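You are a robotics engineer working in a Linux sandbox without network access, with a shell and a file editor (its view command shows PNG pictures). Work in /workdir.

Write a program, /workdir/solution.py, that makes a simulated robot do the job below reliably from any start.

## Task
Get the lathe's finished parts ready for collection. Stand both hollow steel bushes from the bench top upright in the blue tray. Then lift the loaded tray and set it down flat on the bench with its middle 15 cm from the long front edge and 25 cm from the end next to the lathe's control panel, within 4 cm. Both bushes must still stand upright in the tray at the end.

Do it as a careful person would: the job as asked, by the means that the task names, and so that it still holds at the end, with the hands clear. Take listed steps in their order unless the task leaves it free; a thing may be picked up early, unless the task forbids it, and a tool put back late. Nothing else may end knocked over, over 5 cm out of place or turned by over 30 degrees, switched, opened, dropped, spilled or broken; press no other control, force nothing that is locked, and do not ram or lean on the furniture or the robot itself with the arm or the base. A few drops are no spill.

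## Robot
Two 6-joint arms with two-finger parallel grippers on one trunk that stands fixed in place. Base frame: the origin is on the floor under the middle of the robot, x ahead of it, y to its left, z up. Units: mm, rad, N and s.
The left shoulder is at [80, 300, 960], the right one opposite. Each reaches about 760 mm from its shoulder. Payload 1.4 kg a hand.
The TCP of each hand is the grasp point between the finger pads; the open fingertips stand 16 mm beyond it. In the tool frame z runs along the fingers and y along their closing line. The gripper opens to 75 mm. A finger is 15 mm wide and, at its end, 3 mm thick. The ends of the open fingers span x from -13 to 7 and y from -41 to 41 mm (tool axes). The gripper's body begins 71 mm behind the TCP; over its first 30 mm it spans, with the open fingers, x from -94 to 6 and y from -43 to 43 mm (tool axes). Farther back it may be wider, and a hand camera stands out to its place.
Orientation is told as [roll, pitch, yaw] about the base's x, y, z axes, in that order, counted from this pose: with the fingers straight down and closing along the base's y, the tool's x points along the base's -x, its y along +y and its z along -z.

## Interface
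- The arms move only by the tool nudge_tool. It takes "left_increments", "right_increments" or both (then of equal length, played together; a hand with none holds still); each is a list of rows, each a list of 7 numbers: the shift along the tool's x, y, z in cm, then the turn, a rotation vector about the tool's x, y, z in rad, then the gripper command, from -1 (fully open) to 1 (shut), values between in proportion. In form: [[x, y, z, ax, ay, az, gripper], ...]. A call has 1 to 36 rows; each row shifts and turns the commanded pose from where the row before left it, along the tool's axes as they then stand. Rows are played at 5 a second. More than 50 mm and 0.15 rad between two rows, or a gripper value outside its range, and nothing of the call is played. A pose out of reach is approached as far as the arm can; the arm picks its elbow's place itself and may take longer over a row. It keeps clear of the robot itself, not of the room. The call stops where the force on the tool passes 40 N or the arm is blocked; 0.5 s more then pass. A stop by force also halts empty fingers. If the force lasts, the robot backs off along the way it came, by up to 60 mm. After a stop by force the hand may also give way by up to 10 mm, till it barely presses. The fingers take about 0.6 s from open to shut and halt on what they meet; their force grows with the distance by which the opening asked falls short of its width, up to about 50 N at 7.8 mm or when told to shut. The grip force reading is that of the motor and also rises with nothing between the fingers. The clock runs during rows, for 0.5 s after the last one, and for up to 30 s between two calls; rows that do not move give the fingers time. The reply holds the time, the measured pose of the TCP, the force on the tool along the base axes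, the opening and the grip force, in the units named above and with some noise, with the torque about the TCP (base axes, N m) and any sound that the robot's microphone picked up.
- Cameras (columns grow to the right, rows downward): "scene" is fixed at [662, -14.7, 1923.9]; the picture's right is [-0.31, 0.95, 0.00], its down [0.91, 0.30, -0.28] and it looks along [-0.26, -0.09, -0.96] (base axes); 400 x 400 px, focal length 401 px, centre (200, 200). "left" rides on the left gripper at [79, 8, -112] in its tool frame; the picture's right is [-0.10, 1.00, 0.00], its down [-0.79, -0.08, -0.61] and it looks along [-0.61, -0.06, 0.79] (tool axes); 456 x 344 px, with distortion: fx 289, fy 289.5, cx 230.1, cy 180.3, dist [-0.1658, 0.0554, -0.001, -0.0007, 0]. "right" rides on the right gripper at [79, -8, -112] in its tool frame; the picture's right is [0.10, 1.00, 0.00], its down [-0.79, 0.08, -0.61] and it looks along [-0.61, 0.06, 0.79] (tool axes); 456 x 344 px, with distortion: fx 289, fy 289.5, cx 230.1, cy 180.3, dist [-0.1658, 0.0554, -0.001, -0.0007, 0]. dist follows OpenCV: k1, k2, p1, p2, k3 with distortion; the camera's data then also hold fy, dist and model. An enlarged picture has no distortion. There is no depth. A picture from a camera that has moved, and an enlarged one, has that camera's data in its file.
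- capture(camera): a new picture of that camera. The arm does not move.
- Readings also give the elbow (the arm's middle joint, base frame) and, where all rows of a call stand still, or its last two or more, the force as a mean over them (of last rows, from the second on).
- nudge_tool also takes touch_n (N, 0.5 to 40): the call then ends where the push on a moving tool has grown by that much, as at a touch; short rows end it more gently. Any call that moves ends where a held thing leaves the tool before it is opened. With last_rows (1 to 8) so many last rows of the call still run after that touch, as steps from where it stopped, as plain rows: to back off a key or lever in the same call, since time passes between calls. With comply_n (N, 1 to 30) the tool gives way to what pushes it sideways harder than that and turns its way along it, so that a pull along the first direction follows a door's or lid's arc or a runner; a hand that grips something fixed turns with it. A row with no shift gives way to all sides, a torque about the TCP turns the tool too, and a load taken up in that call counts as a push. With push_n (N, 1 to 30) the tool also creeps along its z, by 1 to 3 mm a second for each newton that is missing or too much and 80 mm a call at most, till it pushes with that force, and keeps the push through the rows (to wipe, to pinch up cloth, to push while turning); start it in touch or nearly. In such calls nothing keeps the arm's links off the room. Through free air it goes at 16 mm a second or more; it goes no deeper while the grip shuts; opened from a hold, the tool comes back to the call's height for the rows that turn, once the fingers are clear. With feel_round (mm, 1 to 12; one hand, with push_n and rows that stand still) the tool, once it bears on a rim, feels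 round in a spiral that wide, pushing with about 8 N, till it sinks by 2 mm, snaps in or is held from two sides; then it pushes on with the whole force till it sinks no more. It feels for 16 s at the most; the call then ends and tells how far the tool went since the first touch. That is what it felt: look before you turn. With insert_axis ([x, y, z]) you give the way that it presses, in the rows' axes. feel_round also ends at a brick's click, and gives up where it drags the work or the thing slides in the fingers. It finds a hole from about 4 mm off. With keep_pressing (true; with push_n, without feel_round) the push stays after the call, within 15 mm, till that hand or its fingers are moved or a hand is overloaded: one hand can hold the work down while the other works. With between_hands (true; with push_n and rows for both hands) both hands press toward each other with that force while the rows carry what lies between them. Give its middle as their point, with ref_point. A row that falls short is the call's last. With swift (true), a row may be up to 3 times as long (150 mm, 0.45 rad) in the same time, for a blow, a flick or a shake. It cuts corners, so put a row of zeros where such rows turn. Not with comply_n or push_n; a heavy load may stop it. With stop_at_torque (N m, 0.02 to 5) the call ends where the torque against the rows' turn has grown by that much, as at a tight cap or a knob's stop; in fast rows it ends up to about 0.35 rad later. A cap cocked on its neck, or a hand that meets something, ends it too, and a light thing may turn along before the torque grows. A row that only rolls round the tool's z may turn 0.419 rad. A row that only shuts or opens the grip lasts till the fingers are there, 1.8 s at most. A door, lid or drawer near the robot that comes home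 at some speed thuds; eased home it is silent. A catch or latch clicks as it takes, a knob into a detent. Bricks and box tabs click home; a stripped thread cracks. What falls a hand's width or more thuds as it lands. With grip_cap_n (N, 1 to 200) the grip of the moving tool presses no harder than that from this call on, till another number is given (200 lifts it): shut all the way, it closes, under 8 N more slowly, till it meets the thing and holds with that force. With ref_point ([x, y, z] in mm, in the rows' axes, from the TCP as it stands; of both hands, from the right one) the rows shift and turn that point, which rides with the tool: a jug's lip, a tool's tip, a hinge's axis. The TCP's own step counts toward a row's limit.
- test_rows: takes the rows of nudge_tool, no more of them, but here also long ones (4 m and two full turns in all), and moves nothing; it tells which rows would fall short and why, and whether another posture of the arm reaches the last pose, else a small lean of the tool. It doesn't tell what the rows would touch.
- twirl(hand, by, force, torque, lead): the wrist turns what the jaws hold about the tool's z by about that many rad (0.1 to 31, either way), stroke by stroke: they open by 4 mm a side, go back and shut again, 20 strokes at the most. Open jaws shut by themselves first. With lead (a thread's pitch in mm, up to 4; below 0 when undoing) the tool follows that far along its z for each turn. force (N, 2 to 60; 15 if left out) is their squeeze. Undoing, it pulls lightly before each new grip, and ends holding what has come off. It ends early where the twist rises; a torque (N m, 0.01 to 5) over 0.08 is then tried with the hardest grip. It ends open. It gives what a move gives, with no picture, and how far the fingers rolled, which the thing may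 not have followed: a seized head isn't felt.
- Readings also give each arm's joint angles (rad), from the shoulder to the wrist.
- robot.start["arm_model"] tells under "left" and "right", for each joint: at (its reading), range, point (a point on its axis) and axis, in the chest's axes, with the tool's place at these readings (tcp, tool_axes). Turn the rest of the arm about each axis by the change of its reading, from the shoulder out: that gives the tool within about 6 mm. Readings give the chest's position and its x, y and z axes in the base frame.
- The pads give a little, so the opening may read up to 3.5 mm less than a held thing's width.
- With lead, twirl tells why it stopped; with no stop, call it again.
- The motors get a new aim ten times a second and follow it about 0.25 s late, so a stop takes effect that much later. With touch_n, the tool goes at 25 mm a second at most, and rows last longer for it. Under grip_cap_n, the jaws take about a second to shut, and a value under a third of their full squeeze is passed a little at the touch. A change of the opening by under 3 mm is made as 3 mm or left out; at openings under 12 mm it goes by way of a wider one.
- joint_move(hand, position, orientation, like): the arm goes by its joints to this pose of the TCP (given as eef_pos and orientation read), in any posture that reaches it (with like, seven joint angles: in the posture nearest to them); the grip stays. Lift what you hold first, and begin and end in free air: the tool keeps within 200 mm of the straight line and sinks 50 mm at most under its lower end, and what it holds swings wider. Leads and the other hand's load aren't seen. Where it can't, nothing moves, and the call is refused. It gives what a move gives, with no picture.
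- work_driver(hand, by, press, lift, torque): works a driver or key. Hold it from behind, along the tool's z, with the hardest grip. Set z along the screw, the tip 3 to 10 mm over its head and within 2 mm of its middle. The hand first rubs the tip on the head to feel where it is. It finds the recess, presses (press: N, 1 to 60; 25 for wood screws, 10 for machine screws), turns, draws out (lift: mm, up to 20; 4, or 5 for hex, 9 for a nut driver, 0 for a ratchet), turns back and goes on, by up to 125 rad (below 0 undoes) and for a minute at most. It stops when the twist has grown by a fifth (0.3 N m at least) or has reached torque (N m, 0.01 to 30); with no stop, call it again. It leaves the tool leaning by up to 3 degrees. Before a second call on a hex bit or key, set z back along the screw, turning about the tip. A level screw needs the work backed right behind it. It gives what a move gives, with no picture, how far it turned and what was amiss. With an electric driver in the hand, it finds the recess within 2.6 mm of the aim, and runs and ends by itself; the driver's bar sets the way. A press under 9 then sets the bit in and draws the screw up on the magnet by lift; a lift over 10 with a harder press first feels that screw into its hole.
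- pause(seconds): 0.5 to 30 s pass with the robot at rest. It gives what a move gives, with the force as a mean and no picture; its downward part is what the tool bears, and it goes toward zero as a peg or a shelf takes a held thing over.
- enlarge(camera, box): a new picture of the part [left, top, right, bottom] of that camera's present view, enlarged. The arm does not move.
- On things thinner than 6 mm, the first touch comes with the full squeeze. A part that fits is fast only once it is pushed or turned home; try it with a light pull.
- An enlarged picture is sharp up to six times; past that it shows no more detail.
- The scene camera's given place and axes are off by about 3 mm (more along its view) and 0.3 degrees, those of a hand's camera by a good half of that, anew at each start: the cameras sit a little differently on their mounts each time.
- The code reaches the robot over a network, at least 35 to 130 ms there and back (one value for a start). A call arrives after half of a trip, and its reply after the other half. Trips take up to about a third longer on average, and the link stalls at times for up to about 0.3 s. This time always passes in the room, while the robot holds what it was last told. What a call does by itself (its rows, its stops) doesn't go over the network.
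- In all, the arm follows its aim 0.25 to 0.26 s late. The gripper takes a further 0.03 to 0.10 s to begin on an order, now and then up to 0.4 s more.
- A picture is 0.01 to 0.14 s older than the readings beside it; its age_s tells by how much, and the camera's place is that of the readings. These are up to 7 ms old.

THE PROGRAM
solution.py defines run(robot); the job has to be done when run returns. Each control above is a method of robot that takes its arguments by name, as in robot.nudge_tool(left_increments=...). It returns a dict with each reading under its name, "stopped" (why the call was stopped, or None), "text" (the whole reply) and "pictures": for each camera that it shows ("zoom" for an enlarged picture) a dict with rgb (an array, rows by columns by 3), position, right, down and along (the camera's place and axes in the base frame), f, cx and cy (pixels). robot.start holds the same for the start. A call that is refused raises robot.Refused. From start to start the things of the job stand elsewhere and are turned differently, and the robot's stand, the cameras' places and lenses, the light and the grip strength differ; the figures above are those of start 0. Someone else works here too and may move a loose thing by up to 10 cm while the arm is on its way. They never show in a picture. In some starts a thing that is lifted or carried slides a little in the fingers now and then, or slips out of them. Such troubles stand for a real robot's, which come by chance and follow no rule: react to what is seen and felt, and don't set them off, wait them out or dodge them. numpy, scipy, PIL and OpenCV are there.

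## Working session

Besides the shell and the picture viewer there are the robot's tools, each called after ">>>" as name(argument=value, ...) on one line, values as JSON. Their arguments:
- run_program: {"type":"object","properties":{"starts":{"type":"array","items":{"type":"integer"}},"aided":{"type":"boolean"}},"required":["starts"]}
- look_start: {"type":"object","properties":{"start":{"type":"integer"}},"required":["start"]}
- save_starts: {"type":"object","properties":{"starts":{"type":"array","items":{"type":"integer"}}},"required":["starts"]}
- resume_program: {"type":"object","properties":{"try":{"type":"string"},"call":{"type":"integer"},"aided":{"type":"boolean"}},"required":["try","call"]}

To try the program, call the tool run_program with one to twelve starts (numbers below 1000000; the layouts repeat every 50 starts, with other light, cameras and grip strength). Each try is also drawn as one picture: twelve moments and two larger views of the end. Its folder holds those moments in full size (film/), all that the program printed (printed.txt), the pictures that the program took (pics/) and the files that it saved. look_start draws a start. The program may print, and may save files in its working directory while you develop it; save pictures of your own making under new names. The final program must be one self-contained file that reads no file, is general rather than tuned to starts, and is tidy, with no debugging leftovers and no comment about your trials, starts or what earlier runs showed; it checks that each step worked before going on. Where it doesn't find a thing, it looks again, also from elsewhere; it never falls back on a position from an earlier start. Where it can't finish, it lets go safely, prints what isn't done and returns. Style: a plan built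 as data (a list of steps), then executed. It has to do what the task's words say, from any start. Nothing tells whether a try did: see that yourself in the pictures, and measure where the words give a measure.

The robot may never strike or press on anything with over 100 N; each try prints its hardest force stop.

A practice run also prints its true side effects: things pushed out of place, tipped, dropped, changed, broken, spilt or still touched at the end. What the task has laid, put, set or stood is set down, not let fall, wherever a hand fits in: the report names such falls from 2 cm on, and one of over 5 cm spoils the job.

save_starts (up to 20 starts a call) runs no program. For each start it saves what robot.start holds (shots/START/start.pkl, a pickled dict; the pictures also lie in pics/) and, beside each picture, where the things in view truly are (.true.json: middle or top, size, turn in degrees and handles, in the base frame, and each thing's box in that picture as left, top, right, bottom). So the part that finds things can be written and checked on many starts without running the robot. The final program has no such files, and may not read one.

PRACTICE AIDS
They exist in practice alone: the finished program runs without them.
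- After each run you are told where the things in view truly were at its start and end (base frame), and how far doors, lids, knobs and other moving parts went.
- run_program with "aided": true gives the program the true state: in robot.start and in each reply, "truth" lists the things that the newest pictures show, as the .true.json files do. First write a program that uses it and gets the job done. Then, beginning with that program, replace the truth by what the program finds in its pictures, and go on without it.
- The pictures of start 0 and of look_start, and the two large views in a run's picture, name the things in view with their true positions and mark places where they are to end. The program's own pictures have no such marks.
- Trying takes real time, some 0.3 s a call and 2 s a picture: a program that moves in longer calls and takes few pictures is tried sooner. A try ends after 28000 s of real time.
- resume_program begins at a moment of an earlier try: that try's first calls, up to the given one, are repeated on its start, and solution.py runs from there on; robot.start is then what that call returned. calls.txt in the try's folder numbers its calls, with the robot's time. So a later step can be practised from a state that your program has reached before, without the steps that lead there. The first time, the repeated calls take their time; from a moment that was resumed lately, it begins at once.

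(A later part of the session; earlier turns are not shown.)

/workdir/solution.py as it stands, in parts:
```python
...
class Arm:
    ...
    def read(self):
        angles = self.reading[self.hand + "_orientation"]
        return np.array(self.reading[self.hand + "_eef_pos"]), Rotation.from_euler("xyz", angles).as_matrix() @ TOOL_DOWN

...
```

```bash
cd /workdir && cat src/e_plan.py
```

```text
# ---------------------------------------------------------------- what is on the bench, and how to get at it

GRIP_HEIGHT, BUSH_OPENING, WALL_OPENING = 29.0, 54.0, 38.0
LOW_LIFT, HIGH_LIFT, TRAY_LIFT = 20.0, 44.0, 36.0
CLUTTER_HEIGHT, EASY_REACH, PRESS = 28.0, 620.0, 14.0
LEAST_ELBOW = 0.56  # rad; a straighter elbow gains no reach

Hold = namedtuple("Hold", "cost arm offset axes width")  # offset: from the bush's middle to the TCP
Move = namedtuple("Move", "cost bush hold goal axes")
Pull = namedtuple("Pull", "cost arm side opening offset axes stroke")
Carry = namedtuple("Carry", "cost arm point axes inward end_axes spots loose")


def cheapest(options):
    """The option of least cost; None where none can be done."""
    return min((option for option in options if option and np.isfinite(option.cost)), key=lambda option: option.cost, default=None)


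@lru_cache
def hand_shape(hand, *openings):
    """Balls, as middles in the tool frame and radii, that stand for the fingers, the gripper's body and its camera."""
    fingers = [finger_points(opening, side) for opening in openings for side in (1, -1)]
    points = np.vstack(fingers + [grid(np.linspace(6, -94, 7), np.linspace(-43, 43, 5), (-71, -101))])
    camera = [[85, 8 * SIDE[hand], -120], [65, 4 * SIDE[hand], -122], [40, 0, -125]]
    return np.vstack([points, camera]), np.append(np.zeros(len(points)), [13, 11, 11])


def strain(q):
    """Cost of a posture: high near full stretch and near the joints' limits."""
    if q is None or q[2] < LEAST_ELBOW:
        return np.inf
    beyond = np.maximum([(1.0 - q[2]) / 0.2, (abs(q[3]) - 1.3) / 0.1, (abs(q[5]) - 1.7) / 0.15, (q[2] - 2.4) / 0.15], 0)
    return (beyond ** 2).sum() + 0.5 * (q[4] - np.pi / 2) ** 2 + 0.2 * q[5] ** 2


def stand_off(p, R):
    """Where a hand begins its approach to a grip at this pose."""
    return p + 25 * UP - 70 * R[:, 2]


def lifting_strain(arm, p, R, lift=HIGH_LIFT + 20):
    """Cost of the postures in which a hand comes to a thing at this pose, takes or leaves it and has it lifted."""
    low = strain(arm.joints(p, R))
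    if not np.isfinite(low) or arm.joints(stand_off(p, R) + 8 * UP, R) is None:
        return np.inf
    return max(low, strain(arm.joints(p + lift * UP, R)))


def tray_points(middle, axes):
    """Points all over the tray's underside."""
    return middle + grid(np.linspace(-1, 1, 11), np.linspace(-1, 1, 8), [0]) * np.append(TRAY_HALF, 0) @ axes.T


class Bench:
    """The bench and the things on it, as last seen."""

    def __init__(self):
        self.tray, self.tray_axes, self.bushes = None, None, []
        self.front, self.back, self.goal = None, None, None
        self.clutter, self.failed = np.full(MAP_SHAPE, 99.0), []

    def but(self, **changed):
        """The same bench with other things on it."""
        other = copy(self)
        vars(other).update(changed)
        return other

    def without(self, bush):
        return self.but(bushes=[other for other in self.bushes if other is not bush])

    def in_tray_frame(self, points):
        return (points - self.tray) @ self.tray_axes

    def over_tray(self, point):
        return bool((np.abs(self.in_tray_frame(point)[:2]) < TRAY_HALF).all())

    def ground(self, point):
        """The point on the bench or on the tray's floor under a point."""
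        return np.append(point[:2], BENCH_Z + TRAY_FLOOR * self.over_tray(point))

    def loaded(self):
        return [bush for bush in self.bushes if bush.upright and self.over_tray(bush.middle)]

    def place_tray(self, middle, yaw):
        """Note where the tray is now; what stood in it has come along."""
        middle, axes = np.append(middle[:2], BENCH_Z), turn(yaw * UP)
        if self.tray is not None and axes[:, 0] @ self.tray_axes[:, 0] < 0:
            axes = turn((yaw + np.pi) * UP)
        for bush in self.loaded():
            bush.middle = middle + axes @ self.in_tray_frame(bush.middle)
        self.tray, self.tray_axes = middle, axes

    def map_clutter(self, view, likeness):
        """Map the distance to all that lies on the bench besides the tray and the bushes."""
        points = map_points(BENCH_Z)
        taken = (np.nan_to_num(likeness, nan=1) < 0.3) & ((points - self.front) @ self.back > 20)
        for share in (0, 0.5, 1):
            level = points + (view["position"] - points) * share * BUSH_HEIGHT / (view["position"][2] - BENCH_Z)
            taken &= (np.abs(self.in_tray_frame(level)[..., :2]) > TRAY_HALF + 7).any(-1)
            for bush in self.bushes:
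                taken &= np.linalg.norm((level - bush.middle)[..., :2], axis=-1) > (28 if bush.upright else 36)
        self.clutter = ndimage.distance_transform_edt(~ndimage.binary_opening(taken)) * MAP_STEP

    # -- room

    def obstacles(self, points):
        """For each kind of obstacle, its level distances from the points and the height of its top."""
        found = [(np.nan_to_num(map_values(self.clutter, points), nan=99), BENCH_Z + CLUTTER_HEIGHT)]
        if self.tray is not None:
            beyond = np.abs(self.in_tray_frame(points)[..., :2]) - TRAY_HALF
            wall = np.maximum(np.linalg.norm(np.maximum(beyond, 0), axis=-1), -beyond.max(-1) - TRAY_WALL)
            found.append((wall, BENCH_Z + TRAY_HEIGHT))
        for bush in self.bushes:
            radius = BUSH_RADIUS + 1 if bush.upright else 26
            found.append((np.linalg.norm((points - bush.middle)[..., :2], axis=-1) - radius, bush.middle[2] + BUSH_HEIGHT / 2))
        return found

    def distances(self, points):
        """For each kind of obstacle, its distances from the points."""
        return np.array([np.hypot(np.maximum(gap, 0), np.maximum(points[..., 2] - top, 0)) for gap, top in self.obstacles(points)])

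    def gaps(self, points):
        """Distances of points from the nearest obstacle."""
        return self.distances(points).min(0)

    def in_sight(self, eye, points):
        """Which of the points no wall of the tray hides from eye."""
        rays = points[:, None] + (eye - points)[:, None] * np.linspace(0, 1, 60)[:, None] ** 2
        inside = (np.abs(self.in_tray_frame(rays)[..., :2]) < TRAY_HALF).all(-1)
        return ~(np.diff(inside) & (rays[:, 1:, 2] < BENCH_Z + TRAY_HEIGHT)).any(1)

    def crowding(self, arm, p, R, *openings):
        """Cost of a pose of a hand by how near it comes to the bench, the things on it and poses that have failed."""
        shape, radii = hand_shape(arm.hand, *openings)
        points = p + shape @ R.T
        gaps = np.append((self.distances(points) - radii).min(1), (points[:, 2] - BENCH_Z - radii)[shape[:, 2] < -30].min())
        cost = ((np.maximum(24 - gaps, 0) / 7) ** 3 + 4 * np.maximum(6 - gaps, 0) ** 2).sum()
        for hand, place, axes in self.failed:
            cost += 10 * (hand == arm.hand) * np.exp(-((p - place) ** 2).sum() / 900 - ((R - axes) ** 2).sum() / 0.2)
        return cost

    def way(self, arm, start, end, load, lift):
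        """Poses that carry a load, given as points in the tool frame, from over one pose to over another.

        The load stays lift above the bench, and higher only where it or the hand has to pass over something.
        """
        shape, radii = hand_shape(arm.hand, 2 * BUSH_RADIUS)
        shape, radii = np.vstack([shape, load]), np.append(radii, np.zeros(len(load)))
        count = step_count(start, end, 50, 0.35)
        poses, heights = [start] + between(start, end, 3 * count), []
        for p, R in poses:
            points = p + shape @ R.T
            floor = np.max([np.where(gap - radii < 14, top + 13, BENCH_Z + lift) for gap, top in self.obstacles(points)], 0)
            heights.append(p[2] + (np.maximum(floor, BENCH_Z + lift) + radii - points[:, 2]).max())
        heights = ndimage.maximum_filter1d(heights, 5, mode="nearest")
        return [(np.append(p[:2], z), R) for (p, R), z in zip(poses[::3], heights[::3])]

    # -- standing bushes

    def best_hold(self, arm, bush, lean):
        """The best heading at which to take or leave an upright bush."""
        best, offset = None, (GRIP_HEIGHT - BUSH_HEIGHT / 2) * UP
        p = bush.middle + offset
        for yaw in bearing(arm.hand, p)[0] + np.radians(np.arange(-60, 61, 10)):
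            R = tool_frame(yaw, lean)
            cost = lifting_strain(arm, p, R)
            if cost < (best.cost if best else np.inf):
                cost += max(self.crowding(arm, p - back * R[:, 2], R, BUSH_OPENING, 2 * BUSH_RADIUS + 6) for back in (0, 20))
                best = cheapest([best, Hold(cost, arm, offset, R, 2 * BUSH_RADIUS)])
        return best

    def best_spot(self, bush, hold, spots):
        """The best move of a bush that is held like this to one of these spots in the tray."""
        rest, moves = self.without(bush), []
        for spot in spots:
            goal = Bush.standing(self.tray + self.tray_axes @ spot)
            leave = rest.best_hold(hold.arm, goal, np.arccos(-hold.axes[2, 2]))
            if leave:
                way = np.linspace(bush.middle, goal.middle, 30)
                blocked = any(np.linalg.norm((way - other.middle)[:, :2], axis=1).min() < 58 for other in rest.bushes)
                cost = hold.cost + leave.cost + 4 * blocked + np.linalg.norm(way[-1] - way[0]) / 100
                moves.append(Move(cost, bush, hold, goal, leave.axes))
        return cheapest(moves)

    def plan_loading(self, arms, bush, spots):
        """The best arm, lean and heading for taking a standing bush into the tray."""
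        moves = []
        for arm, lean in product(arms, np.radians(np.arange(20, 58, 2.5))):
            hold = self.without(bush).best_hold(arm, bush, lean)
            if hold:
                moves.append(self.best_spot(bush, hold._replace(cost=hold.cost + ((lean - 0.6) / 0.3) ** 2), spots))
        return cheapest(moves)

    def midway_spots(self, bush):
        """Free places, in the tray's frame, where both arms reach a bush better than where it stands."""
        points = np.vstack([map_points(BENCH_Z)[::8, ::8].reshape(-1, 3), bush.foot])
        reach = np.max([np.linalg.norm((points - arm_root(hand))[:, :2], axis=1) for hand in SIDE], 0)
        gaps = np.minimum(self.without(bush).gaps(points), (points - self.front) @ self.back + 25)
        order = np.argsort(np.maximum(80 - gaps, 0) + np.abs(reach - 480) / 5)
        return [self.in_tray_frame(self.ground(points[k])) for k in order[:6] if reach[k] < reach[-1] - 30]

    def way_to_go(self):
        """Map of how far a bush has still to slide, round all that is in the way, to where it is well gripped."""
        points = map_points(BENCH_Z)[::2, ::2]
        gaps = np.minimum(self.gaps(points), (points - self.front) @ self.back + 10)
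        reach = np.min([np.linalg.norm((points - arm_root(hand))[..., :2], axis=-1) for hand in SIDE], 0)
        to_go, toll = 2.5 * np.maximum(reach - EASY_REACH, 0) + 4 * np.maximum(50 - gaps, 0), (np.maximum(52 - gaps, 0) / 10) ** 3
        for _ in range(80):
            to_go = np.minimum(to_go, ndimage.grey_erosion(to_go, structure=-2 * MAP_STEP * np.hypot(*np.mgrid[-1:2, -1:2])) + toll)
        return cv2.resize(to_go, MAP_SHAPE[::-1])

    def plan_pull(self, arm, bush, sides=(1, -1)):
        """The best way to lay a finger, turned flat, over a far bush's top and draw it nearer.

        It should hook over the far rim. Where it falls short of that it bears on the wall beside the bore,
        and the stroke is too short to tip the bush over. Opening the fingers keeps the gripper's body higher.
        """
        rest, azimuth, pulls = self.without(bush), bearing(arm.hand, bush.middle)[0], []
        top, leans = bush.rims()[:, 2].max() - bush.middle[2], np.radians(np.arange(52, 85, 2))
        for beyond, side, opening, yaw, lean in product(np.arange(24, -15, -3), sides, (0, 30), (0, 0.12, 0.24), leans):
            R = tool_frame(azimuth - side * yaw, lean, side * np.pi / 2)
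            offset = heading(azimuth) * beyond + UP * (top + 3) - R @ [0, -side * opening / 2, FINGER_TIP]
            offset += heading(azimuth + side * np.pi / 2) * np.interp(beyond, (15, 24), (9, 3)) * bush.upright
            cost = max(strain(arm.joints(bush.middle + offset + z * UP, R)) for z in (-PRESS, 14))
            if np.isfinite(cost):
                cost += ((24 - beyond) / 3) ** 2 + ((lean - 1) / 0.15) ** 2 + opening / 15
                cost += rest.crowding(arm, bush.middle + offset - 4 * UP, R, opening) / 3
                longest = 60 if (beyond > 20 and lean < 1.28) or not bush.upright else np.interp(beyond, (10, 24), (16, 36))
                pulls.append(Pull(cost, arm, side, opening, offset, R, longest))
        best, to_go = None, rest.way_to_go()
        for pull in sorted(pulls, key=lambda pull: pull.cost)[:12]:
            for angle, length in product(np.radians(np.arange(-75, 76, 12.5)), pull.stroke * np.array([0.5, 0.75, 1])):
                stroke = -heading(azimuth + angle) * length
                way = np.linspace(rest.ground(bush.middle), rest.ground(bush.middle) + stroke, 7)
                gaps, left = rest.gaps(way), map_values(to_go, way)
                gain = left[0] - (left[2] + left[-1]) / 2
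                if gain > length / 8 and gaps.min() >= min(gaps[0] - 1, 2 * FLANGE_RADIUS):
                    cost, start = pull.cost + 3 * angle ** 2 - gain / 3, bush.middle + pull.offset - 4 * UP
                    cost += max(rest.crowding(arm, start + part * stroke, pull.axes, pull.opening) for part in (0.5, 1)) / 3
                    best = cheapest([best, pull._replace(cost=cost, stroke=stroke)])
        return best

    # -- lying bushes

    def lying_holds(self, arm, bush):
        """The ways to take a lying bush from above, by its sides or by its ends."""
        rest, floor = self.without(bush), self.ground(bush.middle)[2]
        for quarter, lean, cant in product(range(4), np.radians(np.arange(-40, 51, 10)), (0, 0.22, -0.22)):
            by_ends = quarter % 2
            width = BUSH_HEIGHT if by_ends else 2 * BUSH_RADIUS
            R = tool_frame(bush.yaw + quarter * np.pi / 2, lean)
            R = turn(bush.axis * cant) @ R
            offset = bush.axis * (0 if by_ends else 6) - 4 * R[:, 2]
            lowest = (bush.middle + offset + finger_points(width + 16, np.sign(-R[2, 1]) or 1) @ R.T)[:, 2].min()
            offset -= R[:, 2] * max(floor + 3 - lowest, 0) / -R[2, 2]
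            cost = np.inf if by_ends and cant else lifting_strain(arm, bush.middle + offset, R)
            if np.isfinite(cost):
                cost += rest.crowding(arm, bush.middle + offset, R, width + 16, width + 4) + 3 * by_ends + 10 * abs(cant)
                yield Hold(cost, arm, offset, R, width)

    def free_places(self, arm, bush):
        """Points of the bench or the tray's floor with room for a bush, near this one and nearer to the arm."""
        points = map_points(BENCH_Z)[::6, ::6].reshape(-1, 3)
        points = points[(points - self.front) @ self.back > 45]
        cost = np.maximum(70 - self.without(bush).gaps(points), 0) ** 2 / 150 + np.linalg.norm(points - bush.middle, axis=1) / 50
        reach = np.linalg.norm((points - arm_root(arm.hand))[:, :2], axis=1)
        for limit in np.arange(340, 621, 40):
            ring = np.flatnonzero((reach < limit) & (reach > limit - 40))
            if len(ring):
                best = ring[np.argmin(cost[ring])]
                yield cost[best], self.ground(points[best])

    def righting_moves(self, bush, hold, places):
        """The moves that turn a lying bush, held like this, upright or so nearly that it rights itself."""
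        upright = bush.frame.T
        for (cost, ground), yaw in product(places, np.radians(np.arange(0, 360, 20))):
            for tilt in [np.zeros(3)] + [heading(k * np.pi / 4) * 0.35 for k in range(8)]:
                twist = turn(tilt + 1e-9) @ turn(yaw * UP) @ upright
                rise = BUSH_HEIGHT / 2 * np.cos(np.linalg.norm(tilt)) + FLANGE_RADIUS * np.sin(np.linalg.norm(tilt))
                yield Move(hold.cost + cost + 4 * tilt.any(), bush, hold, Bush(ground + rise * UP, twist @ bush.axis), twist @ hold.axes)

    def laying_moves(self, bush, hold, places):
        """The moves that lay a lying bush down again where it can be righted: near the arm and across its reach."""
        for (cost, ground), yaw in product(places, np.radians(np.arange(0, 360, 20))):
            azimuth, reach = bearing(hold.arm.hand, ground)
            cost += hold.cost + 14 + max(reach - 440, 0) / 8 + 10 * abs(np.cos(yaw - azimuth) + 0.2)
            for cant in (0, 0.35, -0.35, 0.7, -0.7) if hold.width == BUSH_HEIGHT else (0,):
                goal = Bush.lying(ground, yaw)
                yield Move(cost + abs(cant), bush, hold, goal, turn(goal.axis * cant) @ turn((yaw - bush.yaw) * UP) @ hold.axes)

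    def plan_righting(self, arms, bush):
        """The best move that stands a lying bush up, or that lays it where that can be done."""
        rest, best = self.without(bush), None
        places = {arm: list(self.free_places(arm, bush)) for arm in arms}
        holds = sorted((hold for arm in arms for hold in self.lying_holds(arm, bush)), key=lambda hold: hold.cost)
        for moves in (self.righting_moves, self.laying_moves):
            for hold in holds[:30]:
                if moves == self.righting_moves and (hold.width == BUSH_HEIGHT or hold.axes[:, 2] @ bush.axis > -0.15):
                    continue
                for move in moves(bush, hold, places[hold.arm]):
                    if best and move.cost > best.cost:
                        continue
                    start = bush.middle + hold.offset, hold.axes
                    end = move.goal.middle + move.axes @ hold.axes.T @ hold.offset, move.axes
                    cost = move.cost + lifting_strain(hold.arm, *end) + np.linalg.norm(turn_between(start[1], end[1]))
                    if cost < (best.cost if best else np.inf):
                        cost += rest.crowding(hold.arm, *end, hold.width + 16)
                        cost += max(lifting_strain(hold.arm, *pose) for pose in between(start, end, 6)) / 4
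                        best = cheapest([best, move._replace(cost=cost)])
        return best

    # -- the tray

    def plan_carry(self, arms):
        """The best pinch on a wall for carrying the tray, in the tray's frame, with the spots for the loose bushes.

        The bushes go close to that wall, one on each side of the fingers, where their weight twists the grip least.
        """
        carries = []
        for k in range(4):
            inward, along = -heading(k * np.pi / 2), heading((k + 1) * np.pi / 2)
            half, depth, apart = TRAY_HALF[k % 2], (62, 48)[k % 2], (37, 70)[k % 2]
            spots = [inward * (depth - half) + along * side * apart + TRAY_FLOOR * UP for side in (1, -1)]
            placed, loose = [], list(self.bushes)
            for bush in self.loaded():
                foot = self.in_tray_frame(bush.foot)
                misses = np.linalg.norm(np.array(spots) - foot, axis=1)
                if misses.min() < 30:
                    placed.append(foot)
                    spots.pop(int(np.argmin(misses)))
                    loose.remove(bush)
            weight = np.sum(placed + spots, 0) / 3
            loaded = self.but(bushes=[Bush.standing(self.tray + self.tray_axes @ foot) for foot in placed + spots])
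            for offset, sense, lean, arm in product((0, -20, 20), (1, -1), np.radians(np.arange(5, 51, 5)), arms):
                point = inward * (TRAY_WALL / 2 - half) + along * (weight @ along + offset)
                point[2] = TRAY_FLOOR + 2 + FINGER_TIP * np.cos(lean) + 7 * np.sin(lean)
                axes = tool_frame((k + sense) * np.pi / 2, lean)
                cost = (weight - point) @ inward / 6 + abs(offset) / 3 + ((lean - 0.45) / 0.3) ** 2 + 10 * len(loose)
                cost += lifting_strain(arm, self.tray + self.tray_axes @ point, self.tray_axes @ axes, TRAY_LIFT + 50)
                if np.isfinite(cost):
                    cost += loaded.crowding(arm, self.tray + self.tray_axes @ point, self.tray_axes @ axes, WALL_OPENING)
                    carries.append(Carry(cost, arm, point, axes, inward, None, spots, loose))
        best, bare = None, self.but(tray=None, bushes=[])
        for carry in sorted(carries, key=lambda carry: carry.cost):
            for angle in np.radians(np.arange(-90, 91, 5)) if best is None or carry.cost < best.cost else ():
                end = turn(angle * UP) @ self.tray_axes
                cost = carry.cost + lifting_strain(carry.arm, self.goal + end @ carry.point, end @ carry.axes, TRAY_LIFT + 50)
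                cost += abs(angle) + np.abs(self.back @ end)[:2] @ TRAY_HALF / 25
                if cost < (best.cost if best else np.inf):
                    cost += np.maximum(15 - bare.gaps(tray_points(self.goal, end)), 0).sum() / 15
                    best = cheapest([best, carry._replace(cost=cost, end_axes=end)])
        if best is None:
            raise Trouble("no hand can carry the tray to its place")
        return best
```

```bash
cd /workdir && cat src/f_job.py
```

```text
# ---------------------------------------------------------------- the job

FROM_FRONT, FROM_END, PLACED_WITHIN = 150.0, 250.0, 18.0
STANDING_MATCH, FALLEN_MATCH, HAND_MATCH = 0.42, 0.36, 0.25
BUSH_SAG, TRAY_SAG = 12.0, 20.0  # mm by which an arm sinks under the load
GRIP_GIVE, WRIST_GIVE = 0.07, 0.085  # rad by which the loaded tray tips in the pinch and bends the wrist
BUSH_SLIDE, TRAY_SLIDE = 7.0, 10.0  # mm by which a held thing may seem to sink in the fingers without having slid
ROUNDS, TROUBLES = 60, 20


class Job:
    def __init__(self, robot):
        self.bench, self.scene, self.arms = Bench(), SceneCamera(robot), [Arm(robot, hand) for hand in SIDE]
        self.first_view, self.likeness, self.attempt, self.set_down = None, None, None, False

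    # -- looking

    def park(self):
        for arm in self.arms:
            arm.park()

    def viewpoints(self):
        """Cameras to look with: the fixed one, and after it each hand's from several places over the bench."""
        yield self.scene
        yield self.scene
        for arm in self.arms:
            for azimuth in np.radians([15, -15, -45]) * SIDE[arm.hand]:
                with suppress(Trouble):
                    arm.sweep(arm_root(arm.hand) + 450 * heading(azimuth) + 90 * UP, tool_frame(azimuth, 0.55))
                yield arm
            arm.park()

    def survey(self):
        """With the arms out of the way, find the tray, both bushes and what else lies about."""
        bench = self.bench
        self.park()
        bench.bushes, tray_seen = [], False
        for camera in self.viewpoints():
            view = camera.look()
            if camera is self.scene:
                overview, self.first_view = view, self.first_view or view
            tray_seen = tray_seen or self.find_tray(view)
            if tray_seen:
                self.find_standing(camera, view)
            if tray_seen and len(bench.bushes) < 2 and camera is self.scene:
                self.find_fallen(view)
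            if len(bench.bushes) == 2:
                break
        self.park()
        if not tray_seen:
            raise Trouble("the tray is not seen")
        self.likeness = bench_likeness(overview, bench.tray + 200 * heading(0))
        if bench.front is None:
            self.find_front()
        bench.map_clutter(overview, self.likeness)

    def find_tray(self, view):
        """Look for the tray all over a wide picture, and where it was last seen; whether it was found."""
        bench = self.bench
        middle, yaw, match = spot_tray(view)
        guesses = [(middle, turn(yaw * UP))] + [(bench.tray, bench.tray_axes)] * (bench.tray is not None)
        middle, axes, share = max((fit_tray(view, *guess, (20, 0.01, 0.1, 1e-4)) for guess in guesses), key=lambda fit: fit[2])
        note("  tray", middle, "%.1f match %.2f share %.2f" % (np.degrees(yaw), match, share), TR("tray"))  #DBG
        if match < 0.45 or share < 0.35:
            return False
        bench.place_tray(middle, np.arctan2(axes[1, 0], axes[0, 0]))
        return True

    def new_places(self, places):
        return [p for p in places if all(np.linalg.norm((p - bush.middle)[:2]) > 25 for bush in self.bench.bushes)][:5]

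    def find_standing(self, camera, view):
        """Look closer at what seems to be a standing bush in a wide picture."""
        bench, fixed = self.bench, camera is self.scene
        for place in self.new_places(spot_standing(view)):
            if len(bench.bushes) < 2:
                guess = Bush.standing(bench.ground(place))
                bush, match = fit_bush(camera.look(guess.middle, 70), [guess], bench.in_sight, 9, *((0, 0) if fixed else (12, 0.08)))
                note("  bush", bush.middle, "%.2f" % match, TR("bush", bush.middle))  #DBG
                if match > STANDING_MATCH:
                    bench.bushes.append(Bush.standing(bench.ground(bush.middle)))

    def find_fallen(self, view):
        """Look closer at what is new in a picture of the fixed camera, for a bush that has fallen over."""
        bench, fits = self.bench, []
        for place in self.new_places(spot_new(view, self.first_view)):
            guesses = [Bush.lying(bench.ground(place), yaw) for yaw in np.radians(np.arange(0, 360, 10))]
            fits.append(fit_bush(self.scene.look(guesses[0].middle, 70), guesses, bench.in_sight, 15, 0, 0.12))
            note("  lying %.0f" % np.degrees(fits[-1][0].yaw), fits[-1][0].middle, "%.2f" % fits[-1][1], TR("bush", place))  #DBG
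        for bush, match in sorted(fits, key=lambda fit: -fit[1]):
            if match > FALLEN_MATCH and len(bench.bushes) < 2 and self.new_places([bush.middle]):
                bench.bushes.append(Bush.lying(bench.ground(bush.middle), bush.yaw))

    def find_front(self):
        """Find the bench's long front edge, which runs between the robot and the tray."""
        tray = self.bench.tray
        best = (0.0, None, 0.0)
        for angle in np.radians(np.arange(120, 241, 1.0)):
            def allowed(points):
                return ((points - tray) @ heading(angle) > 10) & ((points - tray) @ heading(angle) < 420) & (points[..., 0] > 180)
            best = max(best, bench_edge(self.likeness, [angle], allowed), key=lambda edge: edge[2])
        angle, point, length = best
        note("  front", np.degrees(angle), point, length)  #DBG
        if length < 150:
            raise Trouble("the bench's front edge is not seen")
        angle, point, _ = bench_edge(self.likeness, angle + np.radians(np.arange(-1, 1.1, 0.2)),
                                     lambda points: np.abs((points - point) @ heading(angle)) < 25)
        self.bench.front, self.bench.back = point, -heading(angle)

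    def find_goal(self):
        """Find the bench's end by the lathe's control panel, on the robot's left, and measure off the tray's place."""
        bench, arm = self.bench, self.arms[0]
        left = np.cross(UP, bench.back)
        outward = np.arctan2(left[1], left[0])

        def allowed(points):
            return ((points - bench.tray) @ left > 100) & (np.abs((points - bench.front) @ bench.back - 250) < 250)

        _, point, length = bench_edge(self.likeness, [outward], allowed)
        note("  end", point, length)  #DBG
        if length < 100:
            point = bench.front + 100 * bench.back
            point += left * ((arm_root("left") - point) @ left + 150)
            for _ in range(4):
                arm.look_along(point, outward - np.pi / 2)
                view = arm.look()
                likeness = bench_likeness(view, point - 120 * left)
                angle, seen, length = bench_edge(likeness, outward + np.radians(np.arange(-8, 8.1, 0.5)), allowed)
                offset = (seen - view["position"]) @ heading(angle)
                note("  end by hand", np.degrees(angle - outward), seen, length, offset)  #DBG
                point = point + left * ((view["position"] - point) @ left + (offset if length > 50 else 100))
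                if length > 50 and abs(offset) < 35:
                    break
            else:
                raise Trouble("the bench's end is not seen")
        corner = bench.front + left * ((point - bench.front) @ left)
        bench.goal = np.append((corner + FROM_FRONT * bench.back - FROM_END * left)[:2], BENCH_Z)
        note("  goal", bench.goal)  #DBG

    def sight_bush(self, arm, bush, span):
        """Check by an arm's camera that a bush is within span of its known place, and correct the arm by it."""
        seen, match = fit_bush(arm.look(bush.middle, span + 38), [bush], self.bench.in_sight, span, span, 0.08)
        twist = np.cross(bush.axis, seen.axis)
        note("  sight bush", seen.middle - bush.middle, np.degrees(twist), "%.2f" % match, TR("bush", bush.middle))  #DBG
        if match < np.interp(span, (10, 30), (0.8, 1)) * HAND_MATCH or np.linalg.norm(seen.middle - bush.middle) > 1.2 * span + 2:
            raise Trouble("the bush is no longer where it was")
        bush.middle = arm.learn(seen.middle, bush.middle, 0.4 * twist)

    def sight_tray(self, arm):
        """Correct the arm by its camera's view of the tray; whether the tray was where it had been seen."""
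        bench = self.bench
        middle, axes, share = fit_tray(arm.look(), bench.tray, bench.tray_axes, (7, 6, 0.05, 0.04), arm.pose()[0])
        twist = Rotation.from_matrix(axes @ bench.tray_axes.T).as_rotvec()
        near = bench.ground(arm.pose()[0])
        seen = middle + axes @ bench.in_tray_frame(near)
        note("  sight tray", seen - near, np.degrees(twist), "%.2f" % share, TR("tray"))  #DBG
        if share < 0.15 or np.linalg.norm(seen - near) > 32 or np.linalg.norm(twist) > 0.2:
            return False
        arm.learn(seen, near, twist)
        return True

    # -- bushes

    def load_bush(self):
        """Make the next move toward having both bushes at their spots in the tray."""
        bench = self.bench
        self.set_down = False
        carry = bench.plan_carry(self.arms)
        if not carry.loose:
            raise Trouble("a bush is not seen")
        for bush in carry.loose:
            if not bush.upright:
                return self.right_bush(bush)
        moves = {bush: bench.plan_loading(self.arms, bush, carry.spots) for bush in carry.loose}
        note("PLAN", [(m.hold.arm.hand, m.bush.middle, "cost %.1f lean %.0f" % (m.cost, np.degrees(np.arccos(-m.axes[2, 2])))) for m in moves.values() if m], "| carry %.1f" % carry.cost, carry.arm.hand, carry.point)  #DBG
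        for bush, move in moves.items():
            pull = None if move and move.cost < 14 else cheapest(bench.plan_pull(arm, bush) for arm in self.arms)
            if pull and (len(bench.failed) < TROUBLES / 2 or not any(moves.values())):
                return self.pull_nearer(bush, pull)
        move = cheapest(moves.values())
        if not move:
            return self.move_bush(cheapest(bench.plan_loading(self.arms, bush, bench.midway_spots(bush)) for bush in moves))
        arm, held = move.hold.arm, self.take(move.bush, move.hold)
        for _ in range(3):
            self.bring(move, held)
            before = bench.tray
            self.find_tray(self.scene.look())
            if np.linalg.norm(bench.tray - before) < 8 and self.sight_tray(arm):
                return self.leave(move, held)
            move = bench.best_spot(move.bush, move.hold, carry.spots)
            if not move:
                break
        raise Trouble("the tray is no longer where it was")

    def right_bush(self, bush):
        """Stand a fallen bush up again, or bring it to where that can be done."""
        move = self.bench.plan_righting(self.arms, bush)
        note("RIGHT", move and (move.cost, move.hold, move.goal.middle, move.goal.axis, move.axes[:, 2]))  #DBG
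        pull = None if move else cheapest(self.bench.plan_pull(arm, bush) for arm in self.arms)
        if pull:
            return self.pull_nearer(bush, pull)
        self.move_bush(move)

    def move_bush(self, move):
        """Put a bush at another place on the bench."""
        if not move:
            raise Trouble("a bush is out of reach")
        held = self.take(move.bush, move.hold)
        self.bring(move, held)
        self.leave(move, held)

    def pull_nearer(self, bush, pull):
        """Slide a bush that is badly placed for a grip toward the robot, with the fingers pressing on its top."""
        arm, was = pull.arm, copy(bush)
        self.attempt = arm.hand, bush.middle + pull.offset, pull.axes
        out = heading(bearing(arm.hand, bush.middle)[0])
        arm.opening = pull.opening
        arm.sweep(bush.middle + pull.offset - 60 * out + 45 * UP, pull.axes)
        for span, back, up in ((34, 55, 32), (10, 42, 22)):
            self.sight_bush(arm, bush, span)
            arm.line(bush.middle + pull.offset - back * out + up * UP, step=10)
            arm.settle(4)
        self.sight_bush(arm, bush, 10)
        pull = self.bench.plan_pull(arm, bush, [pull.side])
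        if not pull:
            raise Trouble("a bush is out of reach")
        note("PULL r %.0f cost %.1f beyond %.0f lean %.0f" % (bearing(arm.hand, bush.foot)[1], pull.cost, (pull.offset + 16 * pull.axes[:, 2]) @ out, np.degrees(np.arccos(-pull.axes[2, 2]))), pull.stroke, "open", pull.opening, arm.joints(bush.middle + pull.offset, pull.axes))  #DBG
        arm.opening = pull.opening
        arm.line(bush.middle + pull.offset + 14 * UP, pull.axes, step=8)
        arm.settle(4)
        arm.line(bush.middle + pull.offset - PRESS * UP, step=5)
        SHOT(self, bush, arm)  #DBG
        arm.line(arm.aim[0] + pull.stroke, step=5)
        SHOT(self, bush, arm)  #DBG
        arm.line(arm.aim[0] + 60 * UP, step=8)
        arm.park()
        seen, match = fit_bush(self.scene.look(was.middle, 70), [was], self.bench.in_sight, 9)
        note("  pulled", seen.middle - was.middle, "%.2f" % match)  #DBG
        if match > STANDING_MATCH and np.linalg.norm(seen.middle - was.middle) < 1:
            raise Trouble("the bush did not follow the finger")
        self.attempt = None

    def take(self, bush, hold):
        """Close in on a bush by sight and grip it; returns the bush in the tool's frame."""
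        arm, R = hold.arm, hold.axes
        self.attempt = arm.hand, bush.middle + hold.offset, R
        arm.opening = BUSH_OPENING if bush.upright else hold.width + 16
        arm.sweep(stand_off(bush.middle + hold.offset, R), R)
        for span, back, up in ((30, 60, 5), (10, 32, 0), (8, 0, 0)):
            self.sight_bush(arm, bush, span)
            arm.line(bush.middle + hold.offset - back * R[:, 2] + up * UP, R, step=15)
            arm.settle(3.5 if back < 50 else 12, tries=2)
        p, R = arm.pose()
        arm.grip(0)
        if not hold.width - 5 < arm.width < hold.width + 0.6:
            raise Trouble("the fingers do not hold the bush, or not that alone")
        arm.taken_at, self.attempt = (p, R), None
        arm.trim[0] += BUSH_SAG * UP
        return Bush((bush.middle - p) @ R * [1, 0, 1], bush.axis @ hold.axes)

    def bush_slide(self, arm, held):
        """How far the hand's camera shows the held bush to have slid down in the fingers."""
        p, R = arm.pose()
        guess = Bush(p + R @ held.middle - 6 * UP, R @ held.axis)
        seen, match = fit_bush(arm.look(guess.middle, 55), [guess], self.bench.in_sight, 12, 1, 0.08)
        slide = 6 + guess.middle[2] - seen.middle[2]
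        note("  held bush: slide %.1f match %.2f" % (slide, match), seen.middle - guess.middle, "hand %.0f" % p[2], TR("bush", p))  #DBG
        return slide if match > HAND_MATCH and slide > BUSH_SLIDE else 0.0

    def bring(self, move, held):
        """Lift the held bush and carry it to over its goal; if it slides in the fingers, the hand goes higher."""
        arm, end, rise = move.hold.arm, (move.goal.middle - move.axes @ held.middle, move.axes), np.zeros(3)
        for p, R in self.bench.without(move.bush).way(arm, arm.aim, end, held.rims(), LOW_LIFT):
            arm.travel([(p + rise, R)], 15)
            slide = self.bush_slide(arm, held) * UP
            if slide.any():
                note("BUSH SLID")  #DBG
                held.middle, rise = held.middle - slide @ R, rise + slide
                arm.travel([(p + rise, R)], 15)
        PEEK(self, "bush", arm)  #DBG

    def leave(self, move, held):
        """Set the held bush down at its goal, let go and draw back."""
        arm, p = move.hold.arm, move.goal.middle - move.axes @ held.middle
        arm.line(*arm.aim)
        arm.settle(4, tries=2)
        arm.line(p + 9 * UP, step=8)
        arm.settle(5, tries=1)
        arm.trim[0] -= BUSH_SAG / 2 * UP
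        arm.line(p - 3 * UP, step=4)
        PEEK(self, "bush", arm)  #DBG
        note("  wanted", move.goal.middle, "miss", arm.miss()[0])  #DBG
        arm.taken_at = None
        arm.grip(move.hold.width + 20)
        arm.line(p - 30 * move.axes[:, 2] + 35 * UP, step=12)

    # -- the tray

    def pinch(self, arm, p, R):
        """Close in on a wall of the tray by sight and pinch it; returns the tray's pose in the tool's frame."""
        arm.opening, self.attempt = WALL_OPENING, (arm.hand, p, R)
        arm.sweep(p + 70 * UP, R)
        for height in (55, 34, 0):
            if not self.sight_tray(arm):
                raise Trouble("the tray is no longer where it was")
            arm.line(p + height * UP, R, step=10)
            arm.settle(3 if height < 50 else 12, tries=2)
        held = (self.bench.tray - arm.pose()[0]) @ arm.pose()[1], R.T @ self.bench.tray_axes
        arm.grip(0)
        if not 0.6 < arm.width < 8:
            raise Trouble("the fingers missed the tray's wall")
        arm.taken_at, self.attempt = arm.pose(), None
        return held

    def has_slid(self, arm, held):
        """Whether the hand's camera shows that the tray's wall has slid part way out of the fingers."""
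        p, R = arm.pose()
        middle, axes, share = fit_tray(arm.look(), p + R @ held[0], R @ held[1], (4, 10, 0.04, 0.12), p)
        note("  held: slide %.1f low %.0f tilt %.1f share %.2f" % ((p - middle) @ axes[:, 2] + held[0] @ held[1][:, 2], tray_points(middle, axes)[:, 2].min() - BENCH_Z, np.degrees(np.arccos(axes[2, 2])), share), TR("tray"))  #DBG
        return share > 0.1 and (p - middle) @ axes[:, 2] + held[0] @ held[1][:, 2] > TRAY_SLIDE

    def carry_tray(self):
        """Lift the tray and carry it to its place; if it slides in the fingers, it is set down sooner."""
        bench = self.bench
        plan = bench.plan_carry(self.arms)
        if plan.loose:
            return self.load_bush()
        arm = plan.arm
        p, R = bench.tray + bench.tray_axes @ plan.point, bench.tray_axes @ plan.axes
        note("CARRY", arm.hand, "%.1f" % plan.cost, plan.point, "lean %.0f" % np.degrees(np.arccos(-R[2, 2])), np.degrees(turn_between(bench.tray_axes, plan.end_axes)))  #DBG
        held = self.pinch(arm, p, R)
        pushed, raising = -arm.miss()[0] * [1, 1, 0] @ R, bench.tray_axes @ np.cross(plan.inward, UP)
        level, bend = turn(raising @ R * GRIP_GIVE), raising * WRIST_GIVE
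        arm.trim += [np.cross(bend, R @ TCP_OFFSET) + TRAY_SAG * UP, bend]
        arm.line(p + 8 * UP, R @ level, step=5)
        load = (tray_points(bench.tray, bench.tray_axes) - p) @ R
        end = bench.goal + plan.end_axes @ plan.point, plan.end_axes @ plan.axes
        for leg, (point, axes) in enumerate(bench.but(tray=None, bushes=[]).way(arm, (p, R), end, load, TRAY_LIFT)):
            arm.travel([(point, axes @ level)], 10 if leg else 6, True)
            if self.has_slid(arm, held):
                note("SLID", leg)  #DBG
                break
        point = np.append(point[:2], p[2])
        arm.line(point + 10 * UP, step=5)
        arm.settle(5)
        arm.trim[:] = 0
        arm.line(point - axes @ pushed - 6 * UP, axes, step=4)
        arm.taken_at, self.set_down = None, True
        arm.grip(WALL_OPENING)
        arm.line(point + 70 * UP, step=12)

    def delivered(self):
        return self.set_down and np.linalg.norm(self.bench.tray - self.bench.goal) < PLACED_WITHIN

    def let_go(self):
        """After trouble, put what a hand still holds back where it was taken, and open the fingers.

        An approach that has failed is kept in mind, so that the next one comes from elsewhere.
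        """
        if self.attempt:
            self.bench.failed.append(self.attempt)
        self.attempt = None
        for arm in self.arms:
            if arm.taken_at and arm.width > 0.6:
                p, R = arm.taken_at
                start, end = [(np.append(point[:2], p[2] + HIGH_LIFT), axes) for point, axes in (arm.pose(), (p, R))]
                with suppress(Trouble):
                    arm.travel([start] + between(start, end, step_count(start, end, 50, 0.35)), 10)
                with suppress(Trouble):
                    arm.trim[:] = 0
                    arm.line(np.append(arm.aim[0][:2], p[2]), step=4)
            if not arm.parked:
                arm.taken_at = None
                with suppress(Trouble):
                    arm.grip(max(arm.opening, arm.width + 20, WALL_OPENING))


Step = namedtuple("Step", "name act done")


def run(robot):
    robot = Recorder(robot)  #DBG
    job = Job(robot)
    HARNESS(job)  #DBG
    bench = job.bench
    plan = [
        Step("find the tray's place on the bench", job.find_goal, lambda: bench.goal is not None),
        Step("stand the first bush in the tray", job.load_bush, lambda: len(bench.loaded()) >= 1),
        Step("stand the second bush in the tray", job.load_bush, lambda: len(bench.loaded()) == 2),
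        Step("lift the loaded tray to its place", job.carry_tray, job.delivered),
    ]
    left, troubles = plan, 0
    for rounds_left in range(ROUNDS, -1, -1):
        try:
            job.survey()
            left = [step for step in plan if not step.done()]
            if not left or not rounds_left:
                break
            note("STEP", left[0].name)  #DBG
            left[0].act()
        except (Trouble, robot.Refused) as trouble:
            print("Trouble:", trouble)
            note("TROUBLE", trouble)  #DBG
            job.let_go()
            troubles += 1
            if troubles > TROUBLES:
                break
    FINAL(job)  #DBG
    print("Not done: " + "; ".join(step.name for step in left) if left else "Done.")
```

```bash
cd /workdir && cp -r src src_old4 && python3 -m pyflakes solution.py; echo "pyflakes rc $?"; grep -n -i -E "note\(|DBG|SHOT|PEEK|HARNESS|Recorder|truth|open\(|import os|pickle|trial|TODO" solution.py; awk 'length>120 {print FILENAME": "FNR": "length}' solution.py | wc -l; for f in src/*.py; do grep -v '#DBG' $f | awk -v f=$f 'length>120 {print f": "length": "$0}'; done
python3 - <<'E'
import ast,re,collections
s=open('/workdir/solution.py').read()
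t=ast.parse(s)
names=set()
for n in ast.walk(t):
    if isinstance(n,(ast.FunctionDef,ast.ClassDef)): names.add(n.name)
for n in t.body:
    if isinstance(n,ast.Assign):
        for x in ast.walk(n.targets[0]):
            if isinstance(x,ast.Name): names.add(x.id)
print([n for n in names if len(re.findall(r'\b'+n+r'\b',s))<2])
# unused locals / args
for f in ast.walk(t):
    if isinstance(f,ast.FunctionDef):
        st=collections.Counter();ld=collections.Counter()
        for x in ast.walk(f):
            if isinstance(x,ast.Name):
                (st if isinstance(x.ctx,ast.Store) else ld)[x.id]+=1
        un=[k for k in st if not ld[k] and k!='_']+[a.arg for a in f.args.args if not ld[a.arg] and a.arg not in('self','cls')]
        if un: print(f.name,un)
E
```

```text
pyflakes rc 1
27
src/a_core.py: 122:     return int(max(np.linalg.norm(end[0] - start[0]) / shift, np.linalg.norm(turn_between(start[1], end[1])) / angle)) + 1
src/b_bush.py: 125:     return np.mean(f[..., 1] * (along[..., 1] ** 2 - along[..., 0] ** 2) - 2 * f[..., 2] * along[..., 0] * along[..., 1], -1)
src/b_bush.py: 125:         return tipped(points - pivot, rows[:, 3:] @ guess.frame.T[:2]) + pivot + guess.middle + (rows[:, :3] @ axes)[:, None]
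src/b_bush.py: 123:     values = np.array([np.concatenate([score(coarse, model, part) for part in np.array_split(rows, len(rows) // 4000 + 1)])
src/d_arm.py: 121:         return np.array(self.reading[self.hand + "_eef_pos"]), Rotation.from_euler("xyz", angles).as_matrix() @ TOOL_DOWN
src/d_arm.py: 126:                 rows.append([*step.tolist(), *turn_between(self.command[1], R).tolist(), 1 - 2 * self.opening / FULL_OPENING])
src/e_plan.py: 131:     return min((option for option in options if option and np.isfinite(option.cost)), key=lambda option: option.cost, default=None)
src/e_plan.py: 127:             found.append((np.linalg.norm((points - bush.middle)[..., :2], axis=-1) - radius, bush.middle[2] + BUSH_HEIGHT / 2))
src/e_plan.py: 131:         return np.array([np.hypot(np.maximum(gap, 0), np.maximum(points[..., 2] - top, 0)) for gap, top in self.obstacles(points)])
src/e_plan.py: 124:         gaps = np.append((self.distances(points) - radii).min(1), (points[:, 2] - BENCH_Z - radii)[shape[:, 2] < -30].min())
src/e_plan.py: 124:             floor = np.max([np.where(gap - radii < 14, top + 13, BENCH_Z + lift) for gap, top in self.obstacles(points)], 0)
src/e_plan.py: 125:                 cost += max(self.crowding(arm, p - back * R[:, 2], R, BUSH_OPENING, 2 * BUSH_RADIUS + 6) for back in (0, 20))
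src/e_plan.py: 130:         to_go, toll = 2.5 * np.maximum(reach - EASY_REACH, 0) + 4 * np.maximum(50 - gaps, 0), (np.maximum(52 - gaps, 0) / 10) ** 3
src/e_plan.py: 132:             to_go = np.minimum(to_go, ndimage.grey_erosion(to_go, structure=-2 * MAP_STEP * np.hypot(*np.mgrid[-1:2, -1:2])) + toll)
src/e_plan.py: 124:                 longest = 60 if (beyond > 20 and lean < 1.28) or not bush.upright else np.interp(beyond, (10, 24), (16, 36))
src/e_plan.py: 124:                     cost += max(rest.crowding(arm, start + part * stroke, pull.axes, pull.opening) for part in (0.5, 1)) / 3
src/e_plan.py: 121:                 cost += rest.crowding(arm, bush.middle + offset, R, width + 16, width + 4) + 3 * by_ends + 10 * abs(cant)
src/e_plan.py: 129:         cost = np.maximum(70 - self.without(bush).gaps(points), 0) ** 2 / 150 + np.linalg.norm(points - bush.middle, axis=1) / 50
src/e_plan.py: 137:                 yield Move(hold.cost + cost + 4 * tilt.any(), bush, hold, Bush(ground + rise * UP, twist @ bush.axis), twist @ hold.axes)
src/e_plan.py: 128:                 yield Move(cost + abs(cant), bush, hold, goal, turn(goal.axis * cant) @ turn((yaw - bush.yaw) * UP) @ hold.axes)
src/e_plan.py: 121:                     cost += loaded.crowding(arm, self.tray + self.tray_axes @ point, self.tray_axes @ axes, WALL_OPENING)
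src/e_plan.py: 126:                 cost = carry.cost + lifting_strain(carry.arm, self.goal + end @ carry.point, end @ carry.axes, TRAY_LIFT + 50)
src/f_job.py: 127:         middle, axes, share = max((fit_tray(view, *guess, (20, 0.01, 0.1, 1e-4)) for guess in guesses), key=lambda fit: fit[2])
src/f_job.py: 133:                 bush, match = fit_bush(camera.look(guess.middle, 70), [guess], bench.in_sight, 9, *((0, 0) if fixed else (12, 0.08)))
src/f_job.py: 130:                 return ((points - tray) @ heading(angle) > 10) & ((points - tray) @ heading(angle) < 420) & (points[..., 0] > 180)
src/f_job.py: 130:         if match < np.interp(span, (10, 30), (0.8, 1)) * HAND_MATCH or np.linalg.norm(seen.middle - bush.middle) > 1.2 * span + 2:
src/f_job.py: 124:             return self.move_bush(cheapest(bench.plan_loading(self.arms, bush, bench.midway_spots(bush)) for bush in moves))
['onto_plane', 'run']
python3.13: No module named pyflakes
```

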